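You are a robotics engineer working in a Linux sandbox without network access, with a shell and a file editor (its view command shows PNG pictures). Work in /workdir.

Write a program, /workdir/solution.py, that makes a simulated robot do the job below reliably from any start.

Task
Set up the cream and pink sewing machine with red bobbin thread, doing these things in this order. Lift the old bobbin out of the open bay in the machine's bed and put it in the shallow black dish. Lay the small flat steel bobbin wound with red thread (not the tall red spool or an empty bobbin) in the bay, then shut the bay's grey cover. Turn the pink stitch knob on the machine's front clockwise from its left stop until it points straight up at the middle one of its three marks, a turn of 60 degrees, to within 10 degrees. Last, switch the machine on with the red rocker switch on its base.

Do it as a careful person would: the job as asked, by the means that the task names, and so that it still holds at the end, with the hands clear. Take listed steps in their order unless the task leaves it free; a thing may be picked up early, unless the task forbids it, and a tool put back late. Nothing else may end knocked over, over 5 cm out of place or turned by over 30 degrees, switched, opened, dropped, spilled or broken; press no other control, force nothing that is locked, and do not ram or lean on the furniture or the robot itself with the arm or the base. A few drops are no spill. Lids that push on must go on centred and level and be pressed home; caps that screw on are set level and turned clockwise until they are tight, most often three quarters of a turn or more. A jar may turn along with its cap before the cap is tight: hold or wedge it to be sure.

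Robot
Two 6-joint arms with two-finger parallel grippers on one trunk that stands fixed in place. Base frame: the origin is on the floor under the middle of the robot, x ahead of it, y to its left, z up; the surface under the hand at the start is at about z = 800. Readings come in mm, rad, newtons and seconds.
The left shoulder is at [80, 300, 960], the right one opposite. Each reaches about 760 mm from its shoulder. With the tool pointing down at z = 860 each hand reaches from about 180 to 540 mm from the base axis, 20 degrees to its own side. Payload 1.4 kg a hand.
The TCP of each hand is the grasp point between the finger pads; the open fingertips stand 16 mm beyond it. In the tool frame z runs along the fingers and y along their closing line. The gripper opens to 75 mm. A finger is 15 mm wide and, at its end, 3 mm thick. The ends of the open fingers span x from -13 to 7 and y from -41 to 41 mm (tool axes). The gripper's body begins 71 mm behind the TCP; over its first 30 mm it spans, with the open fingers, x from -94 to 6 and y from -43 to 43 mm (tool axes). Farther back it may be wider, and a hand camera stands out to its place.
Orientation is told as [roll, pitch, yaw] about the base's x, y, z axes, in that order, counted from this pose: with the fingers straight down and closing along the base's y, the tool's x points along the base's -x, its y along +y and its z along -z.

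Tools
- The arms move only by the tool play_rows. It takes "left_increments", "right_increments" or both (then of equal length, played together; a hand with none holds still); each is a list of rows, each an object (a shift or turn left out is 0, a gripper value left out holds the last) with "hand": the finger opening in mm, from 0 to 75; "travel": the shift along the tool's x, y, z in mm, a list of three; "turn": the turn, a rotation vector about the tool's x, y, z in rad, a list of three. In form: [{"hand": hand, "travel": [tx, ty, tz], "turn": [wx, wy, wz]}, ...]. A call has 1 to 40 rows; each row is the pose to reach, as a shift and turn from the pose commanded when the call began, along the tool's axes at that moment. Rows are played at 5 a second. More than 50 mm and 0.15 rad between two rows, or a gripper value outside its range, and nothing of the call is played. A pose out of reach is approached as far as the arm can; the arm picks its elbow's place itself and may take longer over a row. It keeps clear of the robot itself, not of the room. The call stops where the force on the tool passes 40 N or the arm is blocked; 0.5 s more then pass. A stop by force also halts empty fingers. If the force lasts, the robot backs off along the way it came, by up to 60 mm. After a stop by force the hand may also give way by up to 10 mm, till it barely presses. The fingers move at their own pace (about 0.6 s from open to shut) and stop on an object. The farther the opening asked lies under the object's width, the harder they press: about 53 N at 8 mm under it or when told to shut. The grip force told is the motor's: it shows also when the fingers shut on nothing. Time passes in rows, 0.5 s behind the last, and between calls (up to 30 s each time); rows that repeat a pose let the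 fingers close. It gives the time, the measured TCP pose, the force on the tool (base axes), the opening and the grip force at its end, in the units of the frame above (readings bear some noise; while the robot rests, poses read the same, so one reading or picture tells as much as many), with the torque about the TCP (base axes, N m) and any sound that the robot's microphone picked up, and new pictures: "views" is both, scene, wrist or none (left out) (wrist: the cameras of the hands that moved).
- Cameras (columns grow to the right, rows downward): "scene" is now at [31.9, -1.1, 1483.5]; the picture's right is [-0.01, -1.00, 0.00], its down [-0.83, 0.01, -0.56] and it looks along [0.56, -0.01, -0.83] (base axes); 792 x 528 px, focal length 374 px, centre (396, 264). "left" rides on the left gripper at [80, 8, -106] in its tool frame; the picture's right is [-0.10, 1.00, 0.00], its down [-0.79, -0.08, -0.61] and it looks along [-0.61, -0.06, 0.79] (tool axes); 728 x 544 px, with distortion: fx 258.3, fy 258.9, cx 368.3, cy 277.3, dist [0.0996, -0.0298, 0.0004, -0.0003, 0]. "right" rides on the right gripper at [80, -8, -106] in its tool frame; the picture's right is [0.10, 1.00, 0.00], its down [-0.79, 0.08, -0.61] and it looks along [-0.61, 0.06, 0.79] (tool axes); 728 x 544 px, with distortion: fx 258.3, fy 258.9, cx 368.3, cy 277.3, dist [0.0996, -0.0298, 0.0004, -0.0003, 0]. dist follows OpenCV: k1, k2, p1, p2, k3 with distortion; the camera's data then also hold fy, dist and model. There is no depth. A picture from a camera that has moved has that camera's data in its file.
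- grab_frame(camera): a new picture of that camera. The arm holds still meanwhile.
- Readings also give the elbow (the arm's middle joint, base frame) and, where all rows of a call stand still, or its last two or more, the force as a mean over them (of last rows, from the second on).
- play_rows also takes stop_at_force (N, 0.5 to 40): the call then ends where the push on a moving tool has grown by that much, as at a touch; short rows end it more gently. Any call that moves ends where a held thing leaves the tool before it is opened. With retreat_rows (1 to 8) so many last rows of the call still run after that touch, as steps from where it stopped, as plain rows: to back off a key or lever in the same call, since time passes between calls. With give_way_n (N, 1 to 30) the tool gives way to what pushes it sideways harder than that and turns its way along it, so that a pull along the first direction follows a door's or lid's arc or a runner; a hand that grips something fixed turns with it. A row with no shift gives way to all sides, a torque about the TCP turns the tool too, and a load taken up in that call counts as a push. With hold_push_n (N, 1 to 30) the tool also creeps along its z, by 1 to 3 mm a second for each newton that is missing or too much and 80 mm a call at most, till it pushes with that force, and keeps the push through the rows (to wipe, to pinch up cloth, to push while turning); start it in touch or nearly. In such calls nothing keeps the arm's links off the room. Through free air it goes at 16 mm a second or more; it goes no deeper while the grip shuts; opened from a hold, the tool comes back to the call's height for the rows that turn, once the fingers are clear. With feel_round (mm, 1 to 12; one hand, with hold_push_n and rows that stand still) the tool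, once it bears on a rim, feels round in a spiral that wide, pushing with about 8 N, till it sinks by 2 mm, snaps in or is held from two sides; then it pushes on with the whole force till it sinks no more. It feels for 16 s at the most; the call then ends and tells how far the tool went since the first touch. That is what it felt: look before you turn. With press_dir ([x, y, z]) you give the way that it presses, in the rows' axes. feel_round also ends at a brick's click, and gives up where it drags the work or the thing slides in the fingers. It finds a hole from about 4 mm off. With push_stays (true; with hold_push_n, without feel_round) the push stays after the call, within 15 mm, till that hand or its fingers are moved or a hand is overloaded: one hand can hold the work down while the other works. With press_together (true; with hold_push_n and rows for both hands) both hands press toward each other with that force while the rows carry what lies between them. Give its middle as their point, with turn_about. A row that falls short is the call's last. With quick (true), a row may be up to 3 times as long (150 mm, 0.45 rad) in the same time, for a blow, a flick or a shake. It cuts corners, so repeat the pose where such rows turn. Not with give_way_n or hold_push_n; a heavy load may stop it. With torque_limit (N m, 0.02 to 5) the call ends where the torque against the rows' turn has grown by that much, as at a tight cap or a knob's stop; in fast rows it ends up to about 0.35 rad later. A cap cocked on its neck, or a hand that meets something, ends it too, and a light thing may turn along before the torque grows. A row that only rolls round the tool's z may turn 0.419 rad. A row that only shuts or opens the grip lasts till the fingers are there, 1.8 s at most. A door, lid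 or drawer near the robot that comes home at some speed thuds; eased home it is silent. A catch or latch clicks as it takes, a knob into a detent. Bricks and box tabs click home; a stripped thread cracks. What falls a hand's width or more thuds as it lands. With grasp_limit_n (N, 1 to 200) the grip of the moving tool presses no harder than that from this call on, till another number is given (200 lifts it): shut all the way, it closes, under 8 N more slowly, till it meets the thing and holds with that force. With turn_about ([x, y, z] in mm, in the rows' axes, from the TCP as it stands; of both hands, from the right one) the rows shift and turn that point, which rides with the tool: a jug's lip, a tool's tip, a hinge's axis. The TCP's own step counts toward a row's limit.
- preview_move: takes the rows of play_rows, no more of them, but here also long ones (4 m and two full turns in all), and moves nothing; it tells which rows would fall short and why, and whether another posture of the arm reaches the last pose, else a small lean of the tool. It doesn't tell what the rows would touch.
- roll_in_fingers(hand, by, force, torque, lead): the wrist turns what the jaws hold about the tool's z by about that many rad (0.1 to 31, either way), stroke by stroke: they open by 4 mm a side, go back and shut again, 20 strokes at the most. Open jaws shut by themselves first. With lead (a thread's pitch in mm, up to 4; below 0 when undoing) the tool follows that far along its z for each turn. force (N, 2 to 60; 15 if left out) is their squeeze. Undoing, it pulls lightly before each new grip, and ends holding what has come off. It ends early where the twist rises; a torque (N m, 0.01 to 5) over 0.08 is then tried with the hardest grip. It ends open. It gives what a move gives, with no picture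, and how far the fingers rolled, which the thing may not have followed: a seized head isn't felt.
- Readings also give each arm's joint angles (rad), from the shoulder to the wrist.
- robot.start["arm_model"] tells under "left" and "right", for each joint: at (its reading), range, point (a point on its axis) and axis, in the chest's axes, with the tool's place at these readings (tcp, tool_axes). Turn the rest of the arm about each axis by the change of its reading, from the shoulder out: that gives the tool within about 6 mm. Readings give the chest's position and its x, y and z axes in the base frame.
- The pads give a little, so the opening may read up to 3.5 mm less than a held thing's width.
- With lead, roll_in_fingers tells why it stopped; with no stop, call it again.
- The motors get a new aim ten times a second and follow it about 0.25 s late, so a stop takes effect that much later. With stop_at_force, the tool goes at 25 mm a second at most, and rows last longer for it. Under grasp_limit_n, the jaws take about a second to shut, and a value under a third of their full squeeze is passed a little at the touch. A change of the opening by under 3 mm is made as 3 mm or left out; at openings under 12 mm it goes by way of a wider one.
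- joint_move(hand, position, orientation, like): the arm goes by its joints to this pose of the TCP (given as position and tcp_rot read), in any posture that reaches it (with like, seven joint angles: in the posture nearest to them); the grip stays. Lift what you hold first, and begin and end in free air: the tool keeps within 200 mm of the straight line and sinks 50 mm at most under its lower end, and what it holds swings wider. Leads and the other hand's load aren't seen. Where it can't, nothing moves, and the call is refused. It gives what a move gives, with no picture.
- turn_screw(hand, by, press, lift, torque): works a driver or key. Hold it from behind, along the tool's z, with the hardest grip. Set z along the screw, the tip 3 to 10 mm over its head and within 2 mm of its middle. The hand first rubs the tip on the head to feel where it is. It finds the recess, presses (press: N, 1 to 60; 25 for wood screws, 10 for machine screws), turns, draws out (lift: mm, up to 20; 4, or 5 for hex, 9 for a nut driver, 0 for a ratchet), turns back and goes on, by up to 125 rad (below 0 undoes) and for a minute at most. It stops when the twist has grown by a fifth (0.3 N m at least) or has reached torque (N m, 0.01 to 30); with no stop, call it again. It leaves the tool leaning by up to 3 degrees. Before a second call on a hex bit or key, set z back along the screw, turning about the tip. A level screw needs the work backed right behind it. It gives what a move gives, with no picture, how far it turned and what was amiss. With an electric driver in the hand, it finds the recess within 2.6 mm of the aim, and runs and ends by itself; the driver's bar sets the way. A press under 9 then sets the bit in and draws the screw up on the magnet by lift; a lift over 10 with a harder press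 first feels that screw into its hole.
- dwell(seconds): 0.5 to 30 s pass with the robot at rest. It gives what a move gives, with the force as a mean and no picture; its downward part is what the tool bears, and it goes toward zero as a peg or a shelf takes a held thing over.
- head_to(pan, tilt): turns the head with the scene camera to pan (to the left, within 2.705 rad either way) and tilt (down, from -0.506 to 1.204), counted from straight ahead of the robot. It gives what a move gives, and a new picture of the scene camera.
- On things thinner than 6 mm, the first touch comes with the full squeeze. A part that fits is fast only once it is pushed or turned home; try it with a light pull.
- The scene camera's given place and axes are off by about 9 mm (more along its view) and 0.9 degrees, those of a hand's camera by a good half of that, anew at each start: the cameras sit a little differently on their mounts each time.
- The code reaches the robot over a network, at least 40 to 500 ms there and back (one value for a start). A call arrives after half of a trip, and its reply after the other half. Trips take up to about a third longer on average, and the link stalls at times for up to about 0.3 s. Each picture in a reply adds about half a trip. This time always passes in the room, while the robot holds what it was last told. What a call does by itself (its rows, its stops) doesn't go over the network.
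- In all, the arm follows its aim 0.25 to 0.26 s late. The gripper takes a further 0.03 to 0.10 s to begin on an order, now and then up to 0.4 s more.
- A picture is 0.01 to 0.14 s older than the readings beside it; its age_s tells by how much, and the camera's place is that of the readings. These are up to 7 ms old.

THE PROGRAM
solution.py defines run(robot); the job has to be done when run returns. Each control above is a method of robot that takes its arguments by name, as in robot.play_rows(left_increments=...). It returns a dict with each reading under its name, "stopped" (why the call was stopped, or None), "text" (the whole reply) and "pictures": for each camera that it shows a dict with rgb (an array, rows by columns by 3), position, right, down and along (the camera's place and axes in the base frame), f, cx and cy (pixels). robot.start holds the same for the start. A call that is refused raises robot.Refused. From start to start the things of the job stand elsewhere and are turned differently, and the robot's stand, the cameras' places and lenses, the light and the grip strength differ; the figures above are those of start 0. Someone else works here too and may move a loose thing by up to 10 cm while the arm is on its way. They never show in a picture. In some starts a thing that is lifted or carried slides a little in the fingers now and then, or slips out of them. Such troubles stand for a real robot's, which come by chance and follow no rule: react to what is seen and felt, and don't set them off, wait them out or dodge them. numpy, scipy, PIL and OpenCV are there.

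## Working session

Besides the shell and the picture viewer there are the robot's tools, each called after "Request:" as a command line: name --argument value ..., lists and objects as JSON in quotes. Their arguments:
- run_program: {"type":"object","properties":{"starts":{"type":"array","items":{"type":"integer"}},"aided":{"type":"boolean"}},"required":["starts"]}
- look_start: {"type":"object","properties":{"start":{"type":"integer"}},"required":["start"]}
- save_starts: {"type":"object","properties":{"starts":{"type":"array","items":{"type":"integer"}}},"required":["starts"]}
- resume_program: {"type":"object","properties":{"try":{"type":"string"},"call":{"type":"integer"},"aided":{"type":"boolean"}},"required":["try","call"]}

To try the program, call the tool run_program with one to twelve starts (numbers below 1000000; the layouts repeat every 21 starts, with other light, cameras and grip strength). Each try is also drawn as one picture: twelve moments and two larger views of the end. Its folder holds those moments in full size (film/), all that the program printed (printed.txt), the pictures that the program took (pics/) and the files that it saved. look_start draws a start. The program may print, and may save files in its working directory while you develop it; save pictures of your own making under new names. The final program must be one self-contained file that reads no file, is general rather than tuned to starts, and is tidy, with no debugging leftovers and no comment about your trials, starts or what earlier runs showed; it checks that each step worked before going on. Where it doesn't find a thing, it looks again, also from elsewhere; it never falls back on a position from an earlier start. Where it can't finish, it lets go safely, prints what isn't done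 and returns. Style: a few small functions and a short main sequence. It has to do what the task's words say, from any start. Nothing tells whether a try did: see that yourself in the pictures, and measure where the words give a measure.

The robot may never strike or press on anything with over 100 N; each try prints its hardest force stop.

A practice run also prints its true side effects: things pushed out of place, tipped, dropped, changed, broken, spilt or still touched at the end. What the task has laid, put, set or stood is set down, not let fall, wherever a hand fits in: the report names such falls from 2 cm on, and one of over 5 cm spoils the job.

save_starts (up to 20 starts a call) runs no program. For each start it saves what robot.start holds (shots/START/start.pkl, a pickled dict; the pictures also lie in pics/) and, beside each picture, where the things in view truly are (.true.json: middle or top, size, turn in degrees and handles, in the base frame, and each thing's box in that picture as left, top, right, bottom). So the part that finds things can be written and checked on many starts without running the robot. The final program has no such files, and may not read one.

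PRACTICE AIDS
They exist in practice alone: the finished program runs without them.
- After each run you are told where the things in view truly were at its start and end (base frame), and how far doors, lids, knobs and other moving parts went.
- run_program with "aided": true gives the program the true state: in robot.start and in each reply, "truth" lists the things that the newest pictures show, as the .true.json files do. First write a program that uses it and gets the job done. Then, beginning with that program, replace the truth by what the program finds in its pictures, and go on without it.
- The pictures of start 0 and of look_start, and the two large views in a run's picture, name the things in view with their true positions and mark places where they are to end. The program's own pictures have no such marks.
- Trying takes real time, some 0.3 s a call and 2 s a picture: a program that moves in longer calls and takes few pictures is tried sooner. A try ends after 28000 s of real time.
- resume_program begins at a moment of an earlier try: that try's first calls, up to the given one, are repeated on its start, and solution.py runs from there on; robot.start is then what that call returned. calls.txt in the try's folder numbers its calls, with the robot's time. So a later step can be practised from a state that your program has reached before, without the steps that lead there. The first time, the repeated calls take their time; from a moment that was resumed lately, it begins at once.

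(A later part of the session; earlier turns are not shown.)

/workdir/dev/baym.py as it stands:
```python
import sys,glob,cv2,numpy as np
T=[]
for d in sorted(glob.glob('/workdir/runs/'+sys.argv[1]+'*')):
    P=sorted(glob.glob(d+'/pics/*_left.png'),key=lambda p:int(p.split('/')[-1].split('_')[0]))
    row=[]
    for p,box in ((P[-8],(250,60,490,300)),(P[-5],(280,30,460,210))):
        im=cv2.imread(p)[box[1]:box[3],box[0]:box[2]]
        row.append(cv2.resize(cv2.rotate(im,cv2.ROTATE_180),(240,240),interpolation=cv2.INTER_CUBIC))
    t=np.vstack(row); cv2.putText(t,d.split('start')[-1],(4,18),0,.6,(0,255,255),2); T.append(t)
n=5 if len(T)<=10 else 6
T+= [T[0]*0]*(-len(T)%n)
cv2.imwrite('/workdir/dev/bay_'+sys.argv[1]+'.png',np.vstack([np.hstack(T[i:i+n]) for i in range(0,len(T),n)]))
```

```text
truly, parts that move: bobbin cover turns from 0 (shut) to 100 (open) degrees: 100 at the start, -0 to 100 on the way, -0 at the end; stitch dial turns from 0 (shut) to 120 (open) degrees: 0 at the start, 0 to 59.8 on the way, 59.8 at the end; sewing machine power switch turns from -12 (shut) to 12 (open) degrees: -12 at the start, -12 to 12 on the way, 12 at the end; sewing bench upper left drawer slides from 0 (shut) to 328 (open) mm: 0 at the start, 0 to 0 on the way, 0 at the end; sewing bench upper far left drawer slides from 0 (shut) to 328 (open) mm: 0 at the start, 0 to 0 on the way, 0 at the end; presser foot lever turns from 0 (shut) to 50 (open) degrees: 0.2 at the start, 0.2 to 0.8 on the way, 0.8 at the end; sewing machine sew key slides from 0 (shut) to 3 (open) mm: -0 at the start, -0 to -0 on the way, -0 at the end; sewing machine needle bar slides from 0 (shut) to 12 (open) mm: -0 at the start, -0 to -0 on the way, -0 at the end

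start 203: the program ran to its end; ended at 269 s after 173 calls; force stops 0; side effects: none; picture: runs/024_start203/film.png
truly, at the start (base frame, mm): fitted bobbin middle [540.0, -10.0, 849.0], turned 90.0 degrees; coin dish top [340.0, -180.0, 804.0], turned 90.0 degrees; red bobbin middle [315.0, 56.0, 806.0], turned -91.0 degrees; bobbin bay top [540.0, -10.0, 843.0], turned -90.0 degrees; bobbin cover middle [569.0, -10.0, 896.0], turned to 100.0 degrees (shut 0.0, open 100.0); stitch dial middle [563.0, -160.0, 990.0], turned to 0.0 degrees (shut 0.0, open 120.0); sewing machine power switch middle [512.0, -190.0, 829.0], turned to -12.0 degrees (shut -12.0, open 12.0); denim pocket middle [361.0, 332.0, 801.0], its own corners [[435.0, 274.0, 801.0], [418.0, 401.0, 801.0], [290.0, 389.0, 801.0], [308.0, 262.0, 801.0]], 100% lying open; red thread spool middle [505.0, -290.0, 827.0], turned -90.0 degrees; coin dish middle [340.0, -180.0, 807.0], turned 90.0 degrees; worn knee panel middle [352.0, 153.0, 801.0], its own corners [[411.0, 71.0, 801.0], [431.0, 208.0, 801.0], [296.0, 232.0, 801.0], [276.0, 96.0, 801.0]], 100% lying open; empty bobbin middle [515.0, -450.0, 806.0], turned -90.0 degrees; skirt hem panel middle [621.0, 331.0, 800.0], its own corners [[744.0, 275.0, 801.0], [738.0, 394.0, 801.0], [502.0, 383.0, 801.0], [507.0, 264.0, 801.0]], 100% lying open; sewing bench upper left drawer middle [415.0, -455.0, 689.0], slid to 0.0 (shut 0.0, open 328.0); sewing bench upper far left drawer middle [415.0, 135.0, 689.0], slid to 0.0 (shut 0.0, open 328.0); presser foot lever middle [572.0, 142.0, 1000.0], turned to 0.2 degrees (shut 0.0, open 50.0)
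truly, at the end (base frame, mm): fitted bobbin middle [341.0, -182.0, 810.0], turned 69.0 degrees; coin dish top [340.0, -180.0, 804.0], turned 90.0 degrees; bobbin bay top [540.0, -10.0, 843.0], turned -90.0 degrees; bobbin cover middle [528.0, -10.0, 863.0], turned to -0.0 degrees (shut 0.0, open 100.0); stitch dial middle [563.0, -160.0, 990.0], turned to 60.0 degrees (shut 0.0, open 120.0); sewing machine power switch middle [512.0, -190.0, 831.0], turned to 12.0 degrees (shut -12.0, open 12.0); denim pocket middle [361.0, 332.0, 801.0], its own corners [[435.0, 274.0, 801.0], [418.0, 401.0, 801.0], [290.0, 389.0, 801.0], [308.0, 262.0, 801.0]], 100% lying open; worn knee panel middle [352.0, 153.0, 801.0], its own corners [[411.0, 71.0, 801.0], [431.0, 208.0, 801.0], [296.0, 232.0, 801.0], [276.0, 96.0, 801.0]], 100% lying open; red thread spool middle [505.0, -290.0, 827.0], turned -90.0 degrees; coin dish middle [340.0, -180.0, 807.0], turned 90.0 degrees; empty bobbin middle [515.0, -410.0, 806.0], turned -90.0 degrees; presser foot lever middle [572.0, 142.0, 999.0], turned to 0.9 degrees (shut 0.0, open 50.0); pin cushion middle [341.0, -551.0, 819.0]; empty bobbin middle [515.0, -450.0, 806.0], turned -90.0 degrees; sewing machine sew key middle [577.0, 92.0, 990.0], slid to -0.0 (shut 0.0, open 3.0); sewing bench upper left drawer middle [415.0, -455.0, 689.0], slid to 0.0 (shut 0.0, open 328.0)
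truly, parts that move: bobbin cover turns from 0 (shut) to 100 (open) degrees: 100 at the start, -0 to 100 on the way, -0 at the end; stitch dial turns from 0 (shut) to 120 (open) degrees: 0 at the start, 0 to 60 on the way, 60 at the end; sewing machine power switch turns from -12 (shut) to 12 (open) degrees: -12 at the start, -12 to 12 on the way, 12 at the end; sewing bench upper left drawer slides from 0 (shut) to 328 (open) mm: 0 at the start, 0 to 0 on the way, 0 at the end; sewing bench upper far left drawer slides from 0 (shut) to 328 (open) mm: 0 at the start, 0 to 0 on the way, 0 at the end; presser foot lever turns from 0 (shut) to 50 (open) degrees: 0.2 at the start, 0.2 to 0.9 on the way, 0.9 at the end; sewing machine sew key slides from 0 (shut) to 3 (open) mm: -0 at the start, -0 to -0 on the way, -0 at the end; sewing machine needle bar slides from 0 (shut) to 12 (open) mm: -0 at the start, -0 to -0 on the way, -0 at the end

start 204: the program ran to its end; ended at 265 s after 177 calls; force stops 0; side effects: none; picture: runs/024_start204/film.png
truly, at the start (base frame, mm): fitted bobbin middle [590.0, 90.0, 849.0], turned 90.0 degrees; coin dish top [390.0, -80.0, 804.0], turned 90.0 degrees; red bobbin middle [534.0, 118.0, 806.0], turned -21.0 degrees; bobbin bay top [590.0, 90.0, 843.0], turned -90.0 degrees; bobbin cover middle [619.0, 90.0, 896.0], turned to 100.0 degrees (shut 0.0, open 100.0); stitch dial middle [613.0, -60.0, 990.0], turned to 0.0 degrees (shut 0.0, open 120.0); sewing machine power switch middle [562.0, -90.0, 829.0], turned to -12.0 degrees (shut -12.0, open 12.0); worn knee panel middle [402.0, 253.0, 801.0], its own corners [[461.0, 171.0, 801.0], [481.0, 308.0, 801.0], [346.0, 332.0, 801.0], [326.0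, 196.0, 801.0]], 100% lying open; denim pocket middle [411.0, 432.0, 801.0], its own corners [[485.0, 374.0, 801.0], [468.0, 501.0, 801.0], [340.0, 489.0, 801.0], [358.0, 362.0, 801.0]], 100% lying open; pin cushion middle [391.0, -451.0, 819.0]; empty bobbin middle [565.0, -310.0, 806.0], turned -90.0 degrees; empty bobbin middle [565.0, -350.0, 806.0], turned -90.0 degrees; red thread spool middle [555.0, -190.0, 827.0], turned -90.0 degrees; sewing bench upper left drawer middle [465.0, -355.0, 689.0], slid to 0.0 (shut 0.0, open 328.0); sewing bench upper far left drawer middle [465.0, 235.0, 689.0], slid to 0.0 (shut 0.0, open 328.0); coin dish middle [390.0, -80.0, 807.0], turned 90.0 degrees
truly, at the end (base frame, mm): fitted bobbin middle [391.0, -81.0, 810.0], turned 88.0 degrees; coin dish top [390.0, -80.0, 804.0], turned 90.0 degrees; bobbin bay top [590.0, 90.0, 843.0], turned -90.0 degrees; bobbin cover middle [578.0, 90.0, 863.0], turned to -0.0 degrees (shut 0.0, open 100.0); stitch dial middle [613.0, -60.0, 990.0], turned to 59.8 degrees (shut 0.0, open 120.0); sewing machine power switch middle [562.0, -90.0, 831.0], turned to 12.0 degrees (shut -12.0, open 12.0); worn knee panel middle [402.0, 253.0, 801.0], its own corners [[461.0, 171.0, 801.0], [481.0, 308.0, 801.0], [346.0, 332.0, 801.0], [326.0, 196.0, 801.0]], 100% lying open; denim pocket middle [411.0, 432.0, 801.0], its own corners [[485.0, 374.0, 801.0], [468.0, 501.0, 801.0], [340.0, 489.0, 801.0], [358.0, 362.0, 801.0]], 100% lying open; red thread spool middle [555.0, -190.0, 827.0], turned -90.0 degrees; coin dish middle [390.0, -80.0, 807.0], turned 90.0 degrees; empty bobbin middle [565.0, -310.0, 806.0], turned -90.0 degrees; presser foot lever middle [622.0, 242.0, 999.0], turned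 to 0.8 degrees (shut 0.0, open 50.0); pin cushion middle [391.0, -451.0, 819.0]; empty bobbin middle [565.0, -350.0, 806.0], turned -90.0 degrees; sewing machine sew key middle [627.0, 192.0, 990.0], slid to -0.0 (shut 0.0, open 3.0); sewing bench upper far left drawer middle [465.0, 235.0, 689.0], slid to 0.0 (shut 0.0, open 328.0)
truly, parts that move: bobbin cover turns from 0 (shut) to 100 (open) degrees: 100 at the start, -0 to 100 on the way, -0 at the end; stitch dial turns from 0 (shut) to 120 (open) degrees: 0 at the start, 0 to 59.8 on the way, 59.8 at the end; sewing machine power switch turns from -12 (shut) to 12 (open) degrees: -12 at the start, -12 to 12 on the way, 12 at the end; sewing bench upper left drawer slides from 0 (shut) to 328 (open) mm: 0 at the start, 0 to 0 on the way, 0 at the end; sewing bench upper far left drawer slides from 0 (shut) to 328 (open) mm: 0 at the start, 0 to 0 on the way, 0 at the end; presser foot lever turns from 0 (shut) to 50 (open) degrees: 0.2 at the start, 0.2 to 0.8 on the way, 0.8 at the end; sewing machine sew key slides from 0 (shut) to 3 (open) mm: -0 at the start, -0 to -0 on the way, -0 at the end; sewing machine needle bar slides from 0 (shut) to 12 (open) mm: -0 at the start, -0 to -0 on the way, -0 at the end

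start 205: the program ran to its end; ended at 291 s after 183 calls; force stops 0; side effects: none; picture: runs/024_start205/film.png
truly, at the start (base frame, mm): fitted bobbin middle [540.0, 40.0, 849.0], turned 90.0 degrees; coin dish top [340.0, -130.0, 804.0], turned 90.0 degrees; red bobbin middle [390.0, 71.0, 806.0], turned 28.0 degrees; bobbin bay top [540.0, 40.0, 843.0], turned -90.0 degrees; bobbin cover middle [569.0, 40.0, 896.0], turned to 100.0 degrees (shut 0.0, open 100.0); stitch dial middle [563.0, -110.0, 990.0], turned to 0.0 degrees (shut 0.0, open 120.0); sewing machine power switch middle [512.0, -140.0, 829.0], turned to -12.0 degrees (shut -12.0, open 12.0); denim pocket middle [361.0, 382.0, 801.0], its own corners [[435.0, 324.0, 801.0], [418.0, 451.0, 801.0], [290.0, 439.0, 801.0], [308.0, 312.0, 801.0]], 100% lying open; red thread spool middle [505.0, -240.0, 827.0], turned -90.0 degrees; worn knee panel middle [352.0, 203.0, 801.0], its own corners [[411.0, 121.0, 801.0], [431.0, 258.0, 801.0], [296.0, 282.0, 801.0], [276.0, 146.0, 801.0]], 100% lying open; empty bobbin middle [515.0, -360.0, 806.0], turned -90.0 degrees; coin dish middle [340.0, -130.0, 807.0], turned 90.0 degrees; pin cushion middle [341.0, -501.0, 819.0]; sewing bench upper left drawer middle [415.0, -405.0, 689.0], slid to 0.0 (shut 0.0, open 328.0); sewing bench upper far left drawer middle [415.0, 185.0, 689.0], slid to 0.0 (shut 0.0, open 328.0); presser foot lever middle [572.0, 192.0, 1000.0], turned to 0.2 degrees (shut 0.0, open 50.0)
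truly, at the end (base frame, mm): fitted bobbin middle [339.0, -129.0, 810.0], turned 89.0 degrees; coin dish top [340.0, -130.0, 804.0], turned 90.0 degrees; bobbin bay top [540.0, 40.0, 843.0], turned -90.0 degrees; bobbin cover middle [528.0, 40.0, 863.0], turned to -0.0 degrees (shut 0.0, open 100.0); stitch dial middle [563.0, -110.0, 990.0], turned to 60.1 degrees (shut 0.0, open 120.0); sewing machine power switch middle [512.0, -140.0, 831.0], turned to 12.0 degrees (shut -12.0, open 12.0); worn knee panel middle [352.0, 203.0, 801.0], its own corners [[411.0, 121.0, 801.0], [431.0, 258.0, 801.0], [296.0, 282.0, 801.0], [276.0, 146.0, 801.0]], 100% lying open; denim pocket middle [361.0, 382.0, 801.0], its own corners [[435.0, 324.0, 801.0], [418.0, 451.0, 801.0], [290.0, 439.0, 801.0], [308.0, 312.0, 801.0]], 100% lying open; coin dish middle [340.0, -130.0, 807.0], turned 90.0 degrees; red thread spool middle [505.0, -240.0, 827.0], turned -90.0 degrees; empty bobbin middle [515.0, -360.0, 806.0], turned -90.0 degrees; presser foot lever middle [572.0, 192.0, 999.0], turned to 0.8 degrees (shut 0.0, open 50.0); pin cushion middle [341.0, -501.0, 819.0]; empty bobbin middle [515.0, -400.0, 806.0], turned -90.0 degrees; sewing machine sew key middle [577.0, 142.0, 990.0], slid to -0.0 (shut 0.0, open 3.0); sewing bench upper left drawer middle [415.0, -405.0, 689.0], slid to 0.0 (shut 0.0, open 328.0)
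truly, parts that move: bobbin cover turns from 0 (shut) to 100 (open) degrees: 100 at the start, -0 to 100 on the way, -0 at the end; stitch dial turns from 0 (shut) to 120 (open) degrees: 0 at the start, 0 to 60.1 on the way, 60.1 at the end; sewing machine power switch turns from -12 (shut) to 12 (open) degrees: -12 at the start, -12 to 12 on the way, 12 at the end; sewing bench upper left drawer slides from 0 (shut) to 328 (open) mm: 0 at the start, 0 to 0 on the way, 0 at the end; sewing bench upper far left drawer slides from 0 (shut) to 328 (open) mm: 0 at the start, 0 to 0 on the way, 0 at the end; presser foot lever turns from 0 (shut) to 50 (open) degrees: 0.2 at the start, 0.2 to 0.8 on the way, 0.8 at the end; sewing machine sew key slides from 0 (shut) to 3 (open) mm: -0 at the start, -0 to -0 on the way, -0 at the end; sewing machine needle bar slides from 0 (shut) to 12 (open) mm: -0 at the start, -0 to -0 on the way, -0 at the end

start 206: the program ran to its end; ended at 265 s after 180 calls; force stops 0; side effects: none; picture: runs/024_start206/film.png
truly, at the start (base frame, mm): fitted bobbin middle [540.0, 40.0, 849.0], turned 90.0 degrees; coin dish top [340.0, -130.0, 804.0], turned 90.0 degrees; red bobbin middle [269.0, 30.0, 806.0], turned 106.0 degrees; bobbin bay top [540.0, 40.0, 843.0], turned -90.0 degrees; bobbin cover middle [569.0, 40.0, 896.0], turned to 100.0 degrees (shut 0.0, open 100.0); stitch dial middle [563.0, -110.0, 990.0], turned to 0.0 degrees (shut 0.0, open 120.0); sewing machine power switch middle [512.0, -140.0, 829.0], turned to -12.0 degrees (shut -12.0, open 12.0); denim pocket middle [361.0, 382.0, 801.0], its own corners [[435.0, 324.0, 801.0], [418.0, 451.0, 801.0], [290.0, 439.0, 801.0],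 [308.0, 312.0, 801.0]], 100% lying open; red thread spool middle [505.0, -240.0, 827.0], turned -90.0 degrees; worn knee panel middle [352.0, 203.0, 801.0], its own corners [[411.0, 121.0, 801.0], [431.0, 258.0, 801.0], [296.0, 282.0, 801.0], [276.0, 146.0, 801.0]], 100% lying open; empty bobbin middle [515.0, -360.0, 806.0], turned -90.0 degrees; coin dish middle [340.0, -130.0, 807.0], turned 90.0 degrees; pin cushion middle [341.0, -501.0, 819.0]; sewing bench upper left drawer middle [415.0, -405.0, 689.0], slid to 0.0 (shut 0.0, open 328.0); sewing bench upper far left drawer middle [415.0, 185.0, 689.0], slid to 0.0 (shut 0.0, open 328.0); presser foot lever middle [572.0, 192.0, 1000.0], turned to 0.2 degrees (shut 0.0, open 50.0)
truly, at the end (base frame, mm): fitted bobbin middle [339.0, -129.0, 810.0], turned 89.0 degrees; coin dish top [340.0, -130.0, 804.0], turned 90.0 degrees; bobbin bay top [540.0, 40.0, 843.0], turned -90.0 degrees; bobbin cover middle [528.0, 40.0, 863.0], turned to -0.0 degrees (shut 0.0, open 100.0); stitch dial middle [563.0, -110.0, 990.0], turned to 60.6 degrees (shut 0.0, open 120.0); sewing machine power switch middle [512.0, -140.0, 831.0], turned to 11.9 degrees (shut -12.0, open 12.0); worn knee panel middle [352.0, 203.0, 801.0], its own corners [[411.0, 121.0, 801.0], [431.0, 258.0, 801.0], [296.0, 282.0, 801.0], [276.0, 146.0, 801.0]], 100% lying open; denim pocket middle [361.0, 382.0, 801.0], its own corners [[435.0, 324.0, 801.0], [418.0, 451.0, 801.0], [290.0, 439.0, 801.0], [308.0, 312.0, 801.0]], 100% lying open; red thread spool middle [505.0, -240.0, 827.0], turned -90.0 degrees; coin dish middle [340.0, -130.0, 807.0], turned 90.0 degrees; empty bobbin middle [515.0, -360.0, 806.0], turned -90.0 degrees; presser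 foot lever middle [572.0, 192.0, 999.0], turned to 0.8 degrees (shut 0.0, open 50.0); pin cushion middle [341.0, -501.0, 819.0]; empty bobbin middle [515.0, -400.0, 806.0], turned -90.0 degrees; sewing machine sew key middle [577.0, 142.0, 990.0], slid to -0.0 (shut 0.0, open 3.0); sewing bench upper far left drawer middle [415.0, 185.0, 689.0], slid to 0.0 (shut 0.0, open 328.0)
truly, parts that move: bobbin cover turns from 0 (shut) to 100 (open) degrees: 100 at the start, -0 to 100 on the way, -0 at the end; stitch dial turns from 0 (shut) to 120 (open) degrees: 0 at the start, 0 to 60.6 on the way, 60.6 at the end; sewing machine power switch turns from -12 (shut) to 12 (open) degrees: -12 at the start, -12 to 12 on the way, 11.9 at the end; sewing bench upper left drawer slides from 0 (shut) to 328 (open) mm: 0 at the start, 0 to 0 on the way, 0 at the end; sewing bench upper far left drawer slides from 0 (shut) to 328 (open) mm: 0 at the start, 0 to 0 on the way, 0 at the end; presser foot lever turns from 0 (shut) to 50 (open) degrees: 0.2 at the start, 0.2 to 0.8 on the way, 0.8 at the end; sewing machine sew key slides from 0 (shut) to 3 (open) mm: -0 at the start, -0 to -0 on the way, -0 at the end; sewing machine needle bar slides from 0 (shut) to 12 (open) mm: -0 at the start, -0 to -0 on the way, -0 at the end

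start 207: the program ran to its end; ended at 250 s after 174 calls; force stops 0; side effects: none; picture: runs/024_start207/film.png
truly, at the start (base frame, mm): fitted bobbin middle [540.0, 40.0, 849.0], turned 90.0 degrees; coin dish top [340.0, -130.0, 804.0], turned 90.0 degrees; red bobbin middle [405.0, 99.0, 806.0], turned 6.0 degrees; bobbin bay top [540.0, 40.0, 843.0], turned -90.0 degrees; bobbin cover middle [569.0, 40.0, 896.0], turned to 100.0 degrees (shut 0.0, open 100.0); stitch dial middle [563.0, -110.0, 990.0], turned to 0.0 degrees (shut 0.0, open 120.0); sewing machine power switch middle [512.0, -140.0, 829.0], turned to -12.0 degrees (shut -12.0, open 12.0); denim pocket middle [361.0, 382.0, 801.0], its own corners [[435.0, 324.0, 801.0], [418.0, 451.0, 801.0], [290.0, 439.0, 801.0], [308.0, 312.0, 801.0]], 100% lying open; worn knee panel middle [352.0, 203.0, 801.0], its own corners [[411.0, 121.0, 801.0], [431.0, 258.0, 801.0], [296.0, 282.0, 801.0], [276.0, 146.0, 801.0]], 100% lying open; red thread spool middle [505.0, -240.0, 827.0], turned -90.0 degrees; empty bobbin middle [515.0, -360.0, 806.0], turned -90.0 degrees; coin dish middle [340.0, -130.0, 807.0], turned 90.0 degrees; pin cushion middle [341.0, -501.0, 819.0]; sewing bench upper left drawer middle [415.0, -405.0, 689.0], slid to 0.0 (shut 0.0, open 328.0); sewing bench upper far left drawer middle [415.0, 185.0, 689.0], slid to 0.0 (shut 0.0, open 328.0); presser foot lever middle [572.0, 192.0, 1000.0], turned to 0.2 degrees (shut 0.0, open 50.0)
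truly, at the end (base frame, mm): fitted bobbin middle [340.0, -128.0, 810.0], turned 90.0 degrees; coin dish top [340.0, -130.0, 804.0], turned 90.0 degrees; bobbin bay top [540.0, 40.0, 843.0], turned -90.0 degrees; bobbin cover middle [528.0, 40.0, 863.0], turned to -0.0 degrees (shut 0.0, open 100.0); stitch dial middle [563.0, -110.0, 990.0], turned to 59.2 degrees (shut 0.0, open 120.0); sewing machine power switch middle [512.0, -140.0, 831.0], turned to 12.0 degrees (shut -12.0, open 12.0); worn knee panel middle [352.0, 203.0, 801.0], its own corners [[411.0, 121.0, 801.0], [431.0, 258.0, 801.0], [296.0, 282.0, 801.0], [276.0, 146.0, 801.0]], 100% lying open; denim pocket middle [361.0, 382.0, 801.0], its own corners [[435.0, 324.0, 801.0], [418.0, 451.0, 801.0], [290.0, 439.0, 801.0], [308.0, 312.0, 801.0]], 100% lying open; red thread spool middle [505.0, -240.0, 827.0], turned -90.0 degrees; coin dish middle [340.0, -130.0, 807.0], turned 90.0 degrees; empty bobbin middle [515.0, -360.0, 806.0], turned -90.0 degrees; presser foot lever middle [572.0, 192.0, 999.0], turned to 0.8 degrees (shut 0.0, open 50.0); pin cushion middle [341.0, -501.0, 819.0]; empty bobbin middle [515.0, -400.0, 806.0], turned -90.0 degrees; sewing machine sew key middle [577.0, 142.0, 990.0], slid to -0.0 (shut 0.0, open 3.0); sewing bench upper far left drawer middle [415.0, 185.0, 689.0], slid to 0.0 (shut 0.0, open 328.0)
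truly, parts that move: bobbin cover turns from 0 (shut) to 100 (open) degrees: 100 at the start, -0 to 100 on the way, -0 at the end; stitch dial turns from 0 (shut) to 120 (open) degrees: 0 at the start, 0 to 59.2 on the way, 59.2 at the end; sewing machine power switch turns from -12 (shut) to 12 (open) degrees: -12 at the start, -12 to 12 on the way, 12 at the end; sewing bench upper left drawer slides from 0 (shut) to 328 (open) mm: 0 at the start, 0 to 0 on the way, 0 at the end; sewing bench upper far left drawer slides from 0 (shut) to 328 (open) mm: 0 at the start, 0 to 0 on the way, 0 at the end; presser foot lever turns from 0 (shut) to 50 (open) degrees: 0.2 at the start, 0.2 to 0.8 on the way, 0.8 at the end; sewing machine sew key slides from 0 (shut) to 3 (open) mm: -0 at the start, -0 to -0 on the way, -0 at the end; sewing machine needle bar slides from 0 (shut) to 12 (open) mm: -0 at the start, -0 to -0 on the way, -0 at the end

start 208: the program ran to its end; ended at 247 s after 178 calls; force stops 0; side effects: none; picture: runs/024_start208/film.png
truly, at the start (base frame, mm): fitted bobbin middle [590.0, 90.0, 849.0], turned 90.0 degrees; coin dish top [390.0, -80.0, 804.0], turned 90.0 degrees; red bobbin middle [325.0, 59.0, 806.0], turned 113.0 degrees; bobbin bay top [590.0, 90.0, 843.0], turned -90.0 degrees; bobbin cover middle [619.0, 90.0, 896.0], turned to 100.0 degrees (shut 0.0, open 100.0); stitch dial middle [613.0, -60.0, 990.0], turned to 0.0 degrees (shut 0.0, open 120.0); sewing machine power switch middle [562.0, -90.0, 829.0], turned to -12.0 degrees (shut -12.0, open 12.0); worn knee panel middle [402.0, 253.0, 801.0], its own corners [[461.0, 171.0, 801.0], [481.0, 308.0, 801.0], [346.0, 332.0, 801.0],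 [326.0, 196.0, 801.0]], 100% lying open; denim pocket middle [411.0, 432.0, 801.0], its own corners [[485.0, 374.0, 801.0], [468.0, 501.0, 801.0], [340.0, 489.0, 801.0], [358.0, 362.0, 801.0]], 100% lying open; pin cushion middle [391.0, -451.0, 819.0]; empty bobbin middle [565.0, -310.0, 806.0], turned -90.0 degrees; empty bobbin middle [565.0, -350.0, 806.0], turned -90.0 degrees; red thread spool middle [555.0, -190.0, 827.0], turned -90.0 degrees; sewing bench upper left drawer middle [465.0, -355.0, 689.0], slid to 0.0 (shut 0.0, open 328.0); sewing bench upper far left drawer middle [465.0, 235.0, 689.0], slid to 0.0 (shut 0.0, open 328.0); coin dish middle [390.0, -80.0, 807.0], turned 90.0 degrees
truly, at the end (base frame, mm): fitted bobbin middle [389.0, -78.0, 810.0], turned 86.0 degrees; coin dish top [390.0, -80.0, 804.0], turned 90.0 degrees; bobbin bay top [590.0, 90.0, 843.0], turned -90.0 degrees; bobbin cover middle [578.0, 90.0, 863.0], turned to -0.0 degrees (shut 0.0, open 100.0); stitch dial middle [613.0, -60.0, 990.0], turned to 59.1 degrees (shut 0.0, open 120.0); sewing machine power switch middle [562.0, -90.0, 831.0], turned to 12.0 degrees (shut -12.0, open 12.0); worn knee panel middle [402.0, 253.0, 801.0], its own corners [[461.0, 171.0, 801.0], [481.0, 308.0, 801.0], [346.0, 332.0, 801.0], [326.0, 196.0, 801.0]], 100% lying open; denim pocket middle [411.0, 432.0, 801.0], its own corners [[485.0, 374.0, 801.0], [468.0, 501.0, 801.0], [340.0, 489.0, 801.0], [358.0, 362.0, 801.0]], 100% lying open; red thread spool middle [555.0, -190.0, 827.0], turned -90.0 degrees; coin dish middle [390.0, -80.0, 807.0], turned 90.0 degrees; empty bobbin middle [565.0, -310.0, 806.0], turned -90.0 degrees; pin cushion middle [391.0, -451.0, 819.0];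 presser foot lever middle [622.0, 242.0, 999.0], turned to 0.8 degrees (shut 0.0, open 50.0); empty bobbin middle [565.0, -350.0, 806.0], turned -90.0 degrees; sewing machine sew key middle [627.0, 192.0, 990.0], slid to -0.0 (shut 0.0, open 3.0); sewing bench upper far left drawer middle [465.0, 235.0, 689.0], slid to 0.0 (shut 0.0, open 328.0)
truly, parts that move: bobbin cover turns from 0 (shut) to 100 (open) degrees: 100 at the start, -0 to 100 on the way, -0 at the end; stitch dial turns from 0 (shut) to 120 (open) degrees: 0 at the start, 0 to 59.1 on the way, 59.1 at the end; sewing machine power switch turns from -12 (shut) to 12 (open) degrees: -12 at the start, -12 to 12 on the way, 12 at the end; sewing bench upper left drawer slides from 0 (shut) to 328 (open) mm: 0 at the start, 0 to 0 on the way, 0 at the end; sewing bench upper far left drawer slides from 0 (shut) to 328 (open) mm: 0 at the start, 0 to 0 on the way, 0 at the end; presser foot lever turns from 0 (shut) to 50 (open) degrees: 0.2 at the start, 0.2 to 0.8 on the way, 0.8 at the end; sewing machine sew key slides from 0 (shut) to 3 (open) mm: -0 at the start, -0 to -0 on the way, -0 at the end; sewing machine needle bar slides from 0 (shut) to 12 (open) mm: -0 at the start, -0 to -0 on the way, -0 at the end

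start 209: the program ran to its end; ended at 248 s after 195 calls; force stops 0; side effects: none; picture: runs/024_start209/film.png
truly, at the start (base frame, mm): fitted bobbin middle [640.0, 40.0, 849.0], turned 90.0 degrees; coin dish top [440.0, -130.0, 804.0], turned 90.0 degrees; red bobbin middle [487.0, 1.0, 806.0], turned 62.0 degrees; bobbin bay top [640.0, 40.0, 843.0], turned -90.0 degrees; bobbin cover middle [669.0, 40.0, 896.0], turned to 100.0 degrees (shut 0.0, open 100.0); stitch dial middle [663.0, -110.0, 990.0], turned to 0.0 degrees (shut 0.0, open 120.0); sewing machine power switch middle [612.0, -140.0, 829.0], turned to -12.0 degrees (shut -12.0, open 12.0); denim pocket middle [461.0, 382.0, 801.0], its own corners [[535.0, 324.0, 801.0], [518.0, 451.0, 801.0], [390.0, 439.0, 801.0], [408.0, 312.0, 801.0]], 100% lying open; worn knee panel middle [452.0, 203.0, 801.0], its own corners [[511.0, 121.0, 801.0], [531.0, 258.0, 801.0], [396.0, 282.0, 801.0], [376.0, 146.0, 801.0]], 100% lying open; coin dish middle [440.0, -130.0, 807.0], turned 90.0 degrees; pin cushion middle [441.0, -501.0, 819.0]; red thread spool middle [605.0, -240.0, 827.0], turned -90.0 degrees; empty bobbin middle [615.0, -360.0, 806.0], turned -90.0 degrees; sewing bench upper left drawer middle [515.0, -405.0, 689.0], slid to 0.0 (shut 0.0, open 328.0); sewing bench upper far left drawer middle [515.0, 185.0, 689.0], slid to 0.0 (shut 0.0, open 328.0); presser foot lever middle [672.0, 192.0, 1000.0], turned to 0.2 degrees (shut 0.0, open 50.0)
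truly, at the end (base frame, mm): fitted bobbin middle [437.0, -134.0, 810.0], turned 68.0 degrees; coin dish top [440.0, -130.0, 804.0], turned 90.0 degrees; bobbin bay top [640.0, 40.0, 843.0], turned -90.0 degrees; bobbin cover middle [628.0, 40.0, 863.0], turned to -0.0 degrees (shut 0.0, open 100.0); stitch dial middle [663.0, -110.0, 990.0], turned to 60.4 degrees (shut 0.0, open 120.0); sewing machine power switch middle [612.0, -140.0, 831.0], turned to 12.0 degrees (shut -12.0, open 12.0); worn knee panel middle [452.0, 203.0, 801.0], its own corners [[511.0, 121.0, 801.0], [531.0, 258.0, 801.0], [396.0, 282.0, 801.0], [376.0, 146.0, 801.0]], 100% lying open; denim pocket middle [461.0, 382.0, 801.0], its own corners [[535.0, 324.0, 801.0], [518.0, 451.0, 801.0], [390.0, 439.0, 801.0], [408.0, 312.0, 801.0]], 100% lying open; red thread spool middle [605.0, -240.0, 827.0], turned -90.0 degrees; coin dish middle [440.0, -130.0, 807.0], turned 90.0 degrees; empty bobbin middle [615.0, -360.0, 806.0], turned -90.0 degrees; presser foot lever middle [672.0, 192.0, 999.0], turned to 0.8 degrees (shut 0.0, open 50.0); pin cushion middle [441.0, -501.0, 819.0]; empty bobbin middle [615.0, -400.0, 806.0], turned -90.0 degrees; sewing machine sew key middle [677.0, 142.0, 990.0], slid to -0.0 (shut 0.0, open 3.0); sewing bench upper far left drawer middle [515.0, 185.0, 689.0], slid to 0.0 (shut 0.0, open 328.0)
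truly, parts that move: bobbin cover turns from 0 (shut) to 100 (open) degrees: 100 at the start, -0 to 100 on the way, -0 at the end; stitch dial turns from 0 (shut) to 120 (open) degrees: 0 at the start, 0 to 60.5 on the way, 60.4 at the end; sewing machine power switch turns from -12 (shut) to 12 (open) degrees: -12 at the start, -12 to 12 on the way, 12 at the end; sewing bench upper left drawer slides from 0 (shut) to 328 (open) mm: 0 at the start, 0 to 0 on the way, 0 at the end; sewing bench upper far left drawer slides from 0 (shut) to 328 (open) mm: 0 at the start, 0 to 0 on the way, 0 at the end; presser foot lever turns from 0 (shut) to 50 (open) degrees: 0.2 at the start, 0.2 to 0.8 on the way, 0.8 at the end; sewing machine sew key slides from 0 (shut) to 3 (open) mm: -0 at the start, -0 to -0 on the way, -0 at the end; sewing machine needle bar slides from 0 (shut) to 12 (open) mm: -0 at the start, -0 to -0 on the way, -0 at the end

start 210: the program ran to its end; ended at 267 s after 217 calls; force stops 0; side effects: none; picture: runs/024_start210/film.png
truly, at the start (base frame, mm): fitted bobbin middle [640.0, 40.0, 849.0], turned 90.0 degrees; coin dish top [440.0, -130.0, 804.0], turned 90.0 degrees; red bobbin middle [567.0, 83.0, 806.0], turned 25.0 degrees; bobbin bay top [640.0, 40.0, 843.0], turned -90.0 degrees; bobbin cover middle [669.0, 40.0, 896.0], turned to 100.0 degrees (shut 0.0, open 100.0); stitch dial middle [663.0, -110.0, 990.0], turned to 0.0 degrees (shut 0.0, open 120.0); sewing machine power switch middle [612.0, -140.0, 829.0], turned to -12.0 degrees (shut -12.0, open 12.0); denim pocket middle [461.0, 382.0, 801.0], its own corners [[535.0, 324.0, 801.0], [518.0, 451.0, 801.0], [390.0, 439.0, 801.0],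 [408.0, 312.0, 801.0]], 100% lying open; worn knee panel middle [452.0, 203.0, 801.0], its own corners [[511.0, 121.0, 801.0], [531.0, 258.0, 801.0], [396.0, 282.0, 801.0], [376.0, 146.0, 801.0]], 100% lying open; coin dish middle [440.0, -130.0, 807.0], turned 90.0 degrees; pin cushion middle [441.0, -501.0, 819.0]; red thread spool middle [605.0, -240.0, 827.0], turned -90.0 degrees; empty bobbin middle [615.0, -360.0, 806.0], turned -90.0 degrees; sewing bench upper left drawer middle [515.0, -405.0, 689.0], slid to 0.0 (shut 0.0, open 328.0); sewing bench upper far left drawer middle [515.0, 185.0, 689.0], slid to 0.0 (shut 0.0, open 328.0); presser foot lever middle [672.0, 192.0, 1000.0], turned to 0.2 degrees (shut 0.0, open 50.0)
truly, at the end (base frame, mm): fitted bobbin middle [442.0, -136.0, 810.0], turned 69.0 degrees; coin dish top [440.0, -130.0, 804.0], turned 90.0 degrees; bobbin bay top [640.0, 40.0, 843.0], turned -90.0 degrees; bobbin cover middle [628.0, 40.0, 863.0], turned to -0.0 degrees (shut 0.0, open 100.0); stitch dial middle [663.0, -110.0, 990.0], turned to 59.2 degrees (shut 0.0, open 120.0); sewing machine power switch middle [612.0, -140.0, 831.0], turned to 12.0 degrees (shut -12.0, open 12.0); worn knee panel middle [452.0, 203.0, 801.0], its own corners [[511.0, 121.0, 801.0], [531.0, 258.0, 801.0], [396.0, 282.0, 801.0], [376.0, 146.0, 801.0]], 100% lying open; denim pocket middle [461.0, 382.0, 801.0], its own corners [[535.0, 324.0, 801.0], [518.0, 451.0, 801.0], [390.0, 439.0, 801.0], [408.0, 312.0, 801.0]], 100% lying open; red thread spool middle [605.0, -240.0, 827.0], turned -90.0 degrees; coin dish middle [440.0, -130.0, 807.0], turned 90.0 degrees; empty bobbin middle [615.0, -360.0, 806.0], turned -90.0 degrees; pin cushion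 middle [441.0, -501.0, 819.0]; presser foot lever middle [672.0, 192.0, 999.0], turned to 0.8 degrees (shut 0.0, open 50.0); empty bobbin middle [615.0, -400.0, 806.0], turned -90.0 degrees; sewing machine sew key middle [677.0, 142.0, 990.0], slid to -0.0 (shut 0.0, open 3.0); sewing bench upper left drawer middle [515.0, -405.0, 689.0], slid to 0.0 (shut 0.0, open 328.0)
truly, parts that move: bobbin cover turns from 0 (shut) to 100 (open) degrees: 100 at the start, -0 to 100 on the way, -0 at the end; stitch dial turns from 0 (shut) to 120 (open) degrees: 0 at the start, 0 to 59.2 on the way, 59.2 at the end; sewing machine power switch turns from -12 (shut) to 12 (open) degrees: -12 at the start, -12 to 12 on the way, 12 at the end; sewing bench upper left drawer slides from 0 (shut) to 328 (open) mm: 0 at the start, 0 to 0 on the way, 0 at the end; sewing bench upper far left drawer slides from 0 (shut) to 328 (open) mm: 0 at the start, 0 to 0 on the way, 0 at the end; presser foot lever turns from 0 (shut) to 50 (open) degrees: 0.2 at the start, 0.2 to 0.8 on the way, 0.8 at the end; sewing machine sew key slides from 0 (shut) to 3 (open) mm: -0 at the start, -0 to -0 on the way, -0 at the end; sewing machine needle bar slides from 0 (shut) to 12 (open) mm: -0 at the start, -0 to -0 on the way, -0 at the end

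start 211: the program ran to its end; ended at 280 s after 185 calls; force stops 0; side effects: none; picture: runs/024_start211/film.png
truly, at the start (base frame, mm): fitted bobbin middle [590.0, 90.0, 849.0], turned 90.0 degrees; coin dish top [390.0, -80.0, 804.0], turned 90.0 degrees; red bobbin middle [451.0, 51.0, 806.0], turned 179.0 degrees; bobbin bay top [590.0, 90.0, 843.0], turned -90.0 degrees; bobbin cover middle [619.0, 90.0, 896.0], turned to 100.0 degrees (shut 0.0, open 100.0); stitch dial middle [613.0, -60.0, 990.0], turned to 0.0 degrees (shut 0.0, open 120.0); sewing machine power switch middle [562.0, -90.0, 829.0], turned to -12.0 degrees (shut -12.0, open 12.0); worn knee panel middle [402.0, 253.0, 801.0], its own corners [[461.0, 171.0, 801.0], [481.0, 308.0, 801.0], [346.0, 332.0, 801.0], [326.0, 196.0, 801.0]], 100% lying open; denim pocket middle [411.0, 432.0, 801.0], its own corners [[485.0, 374.0, 801.0], [468.0, 501.0, 801.0], [340.0, 489.0, 801.0], [358.0, 362.0, 801.0]], 100% lying open; pin cushion middle [391.0, -451.0, 819.0]; empty bobbin middle [565.0, -310.0, 806.0], turned -90.0 degrees; empty bobbin middle [565.0, -350.0, 806.0], turned -90.0 degrees; red thread spool middle [555.0, -190.0, 827.0], turned -90.0 degrees; sewing bench upper left drawer middle [465.0, -355.0, 689.0], slid to 0.0 (shut 0.0, open 328.0); sewing bench upper far left drawer middle [465.0, 235.0, 689.0], slid to 0.0 (shut 0.0, open 328.0); coin dish middle [390.0, -80.0, 807.0], turned 90.0 degrees
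truly, at the end (base frame, mm): fitted bobbin middle [392.0, -78.0, 810.0], turned 89.0 degrees; coin dish top [390.0, -80.0, 804.0], turned 90.0 degrees; bobbin bay top [590.0, 90.0, 843.0], turned -90.0 degrees; bobbin cover middle [578.0, 90.0, 863.0], turned to -0.0 degrees (shut 0.0, open 100.0); stitch dial middle [613.0, -60.0, 990.0], turned to 59.4 degrees (shut 0.0, open 120.0); sewing machine power switch middle [562.0, -90.0, 831.0], turned to 12.0 degrees (shut -12.0, open 12.0); worn knee panel middle [402.0, 253.0, 801.0], its own corners [[461.0, 171.0, 801.0], [481.0, 308.0, 801.0], [346.0, 332.0, 801.0], [326.0, 196.0, 801.0]], 100% lying open; denim pocket middle [411.0, 432.0, 801.0], its own corners [[485.0, 374.0, 801.0], [468.0, 501.0, 801.0], [340.0, 489.0, 801.0], [358.0, 362.0, 801.0]], 100% lying open; red thread spool middle [555.0, -190.0, 827.0], turned -90.0 degrees; coin dish middle [390.0, -80.0, 807.0], turned 90.0 degrees; empty bobbin middle [565.0, -310.0, 806.0], turned -90.0 degrees; presser foot lever middle [622.0, 242.0, 999.0], turned to 0.8 degrees (shut 0.0, open 50.0); pin cushion middle [391.0, -451.0, 819.0]; empty bobbin middle [565.0, -350.0, 806.0], turned -90.0 degrees; sewing machine sew key middle [627.0, 192.0, 990.0], slid to -0.0 (shut 0.0, open 3.0); sewing bench upper far left drawer middle [465.0, 235.0, 689.0], slid to 0.0 (shut 0.0, open 328.0)
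truly, parts that move: bobbin cover turns from 0 (shut) to 100 (open) degrees: 100 at the start, -0 to 100 on the way, -0 at the end; stitch dial turns from 0 (shut) to 120 (open) degrees: 0 at the start, 0 to 59.4 on the way, 59.4 at the end; sewing machine power switch turns from -12 (shut) to 12 (open) degrees: -12 at the start, -12 to 12 on the way, 12 at the end; sewing bench upper left drawer slides from 0 (shut) to 328 (open) mm: 0 at the start, 0 to 0 on the way, 0 at the end; sewing bench upper far left drawer slides from 0 (shut) to 328 (open) mm: 0 at the start, 0 to 0 on the way, 0 at the end; presser foot lever turns from 0 (shut) to 50 (open) degrees: 0.2 at the start, 0.2 to 0.8 on the way, 0.8 at the end; sewing machine sew key slides from 0 (shut) to 3 (open) mm: -0 at the start, -0 to -0 on the way, -0 at the end; sewing machine needle bar slides from 0 (shut) to 12 (open) mm: -0 at the start, -0 to -0 on the way, -0 at the end
```

```bash
cd /workdir && python dev/baym.py 024; cat runs/024*/printed.txt; md5sum solution.py runs/024_start200/solution.py; grep -n "open(\|pickle\|truth" solution.py
```

```text
b0528201c0ffd274eeb0e6ff5fdb0e19  solution.py
b0528201c0ffd274eeb0e6ff5fdb0e19  runs/024_start200/solution.py
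```

View /workdir/dev/bay_024.png

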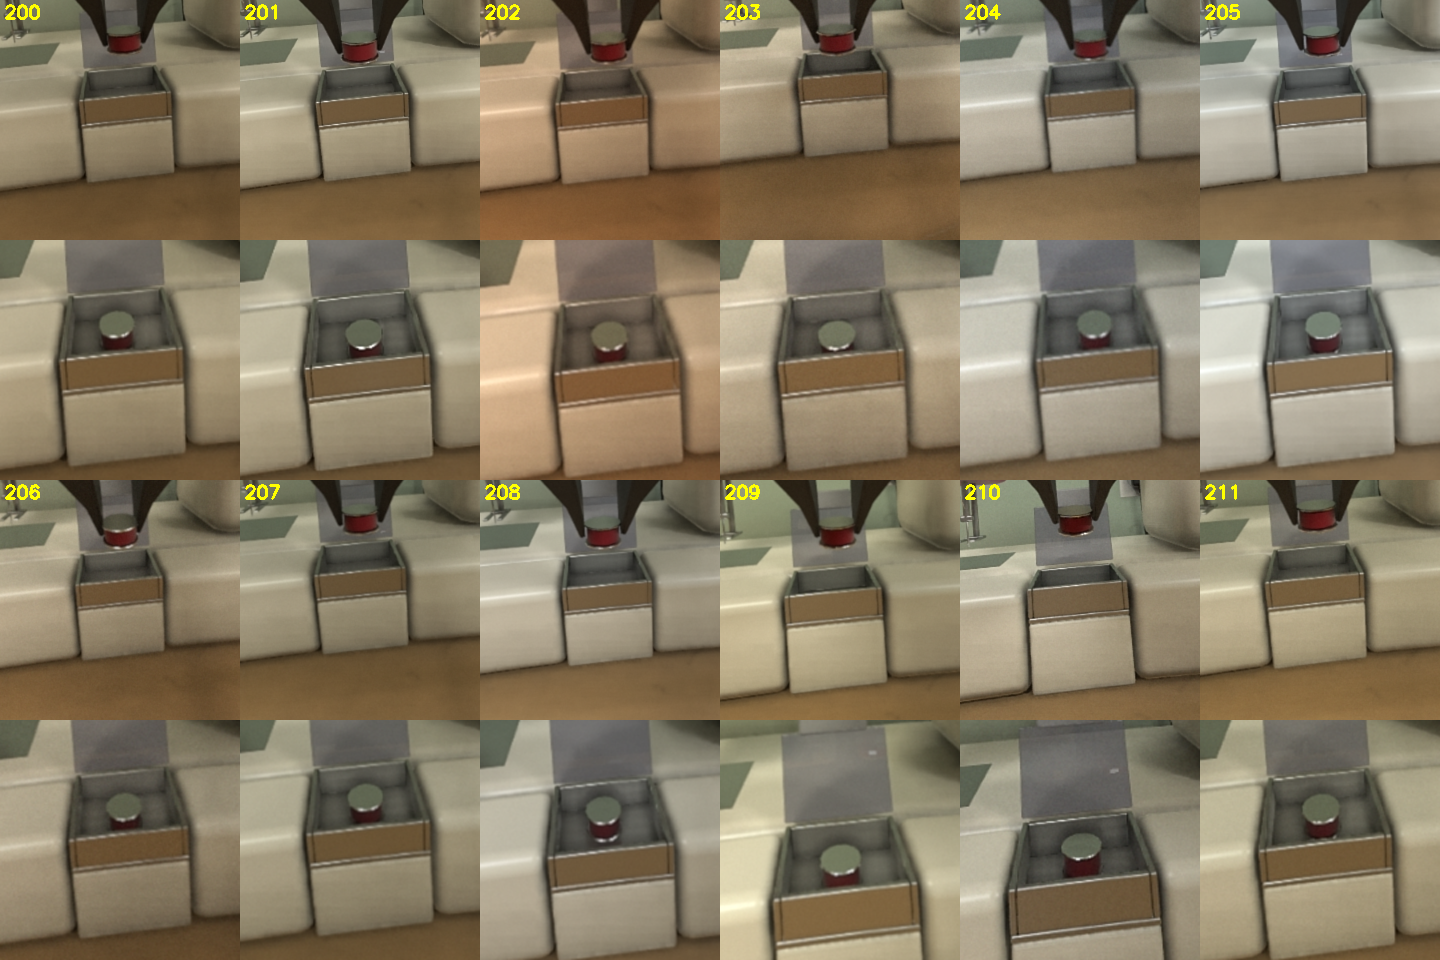

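View /workdir/runs/024_start210/film.png

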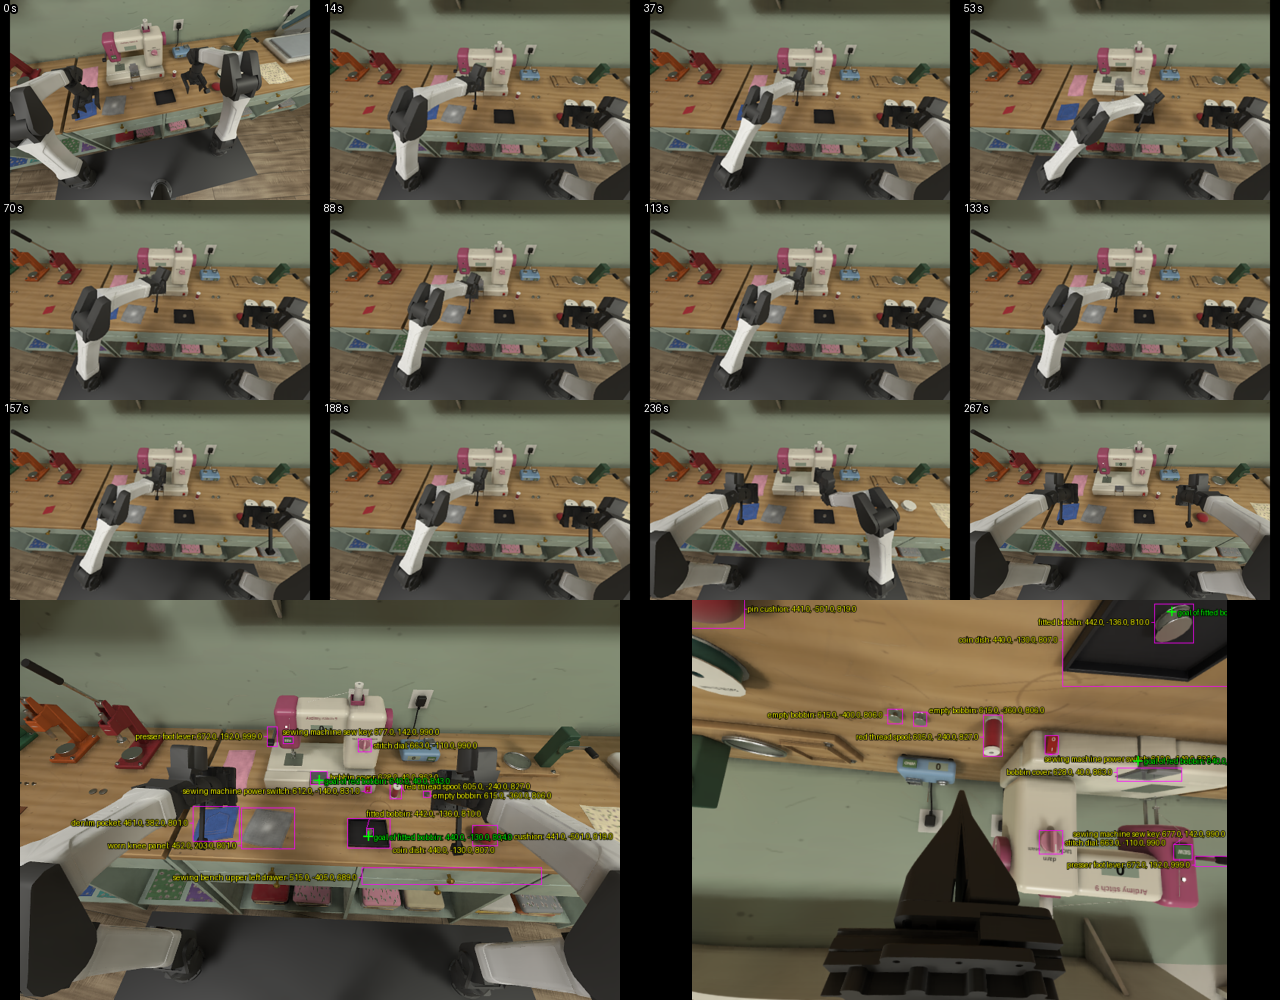

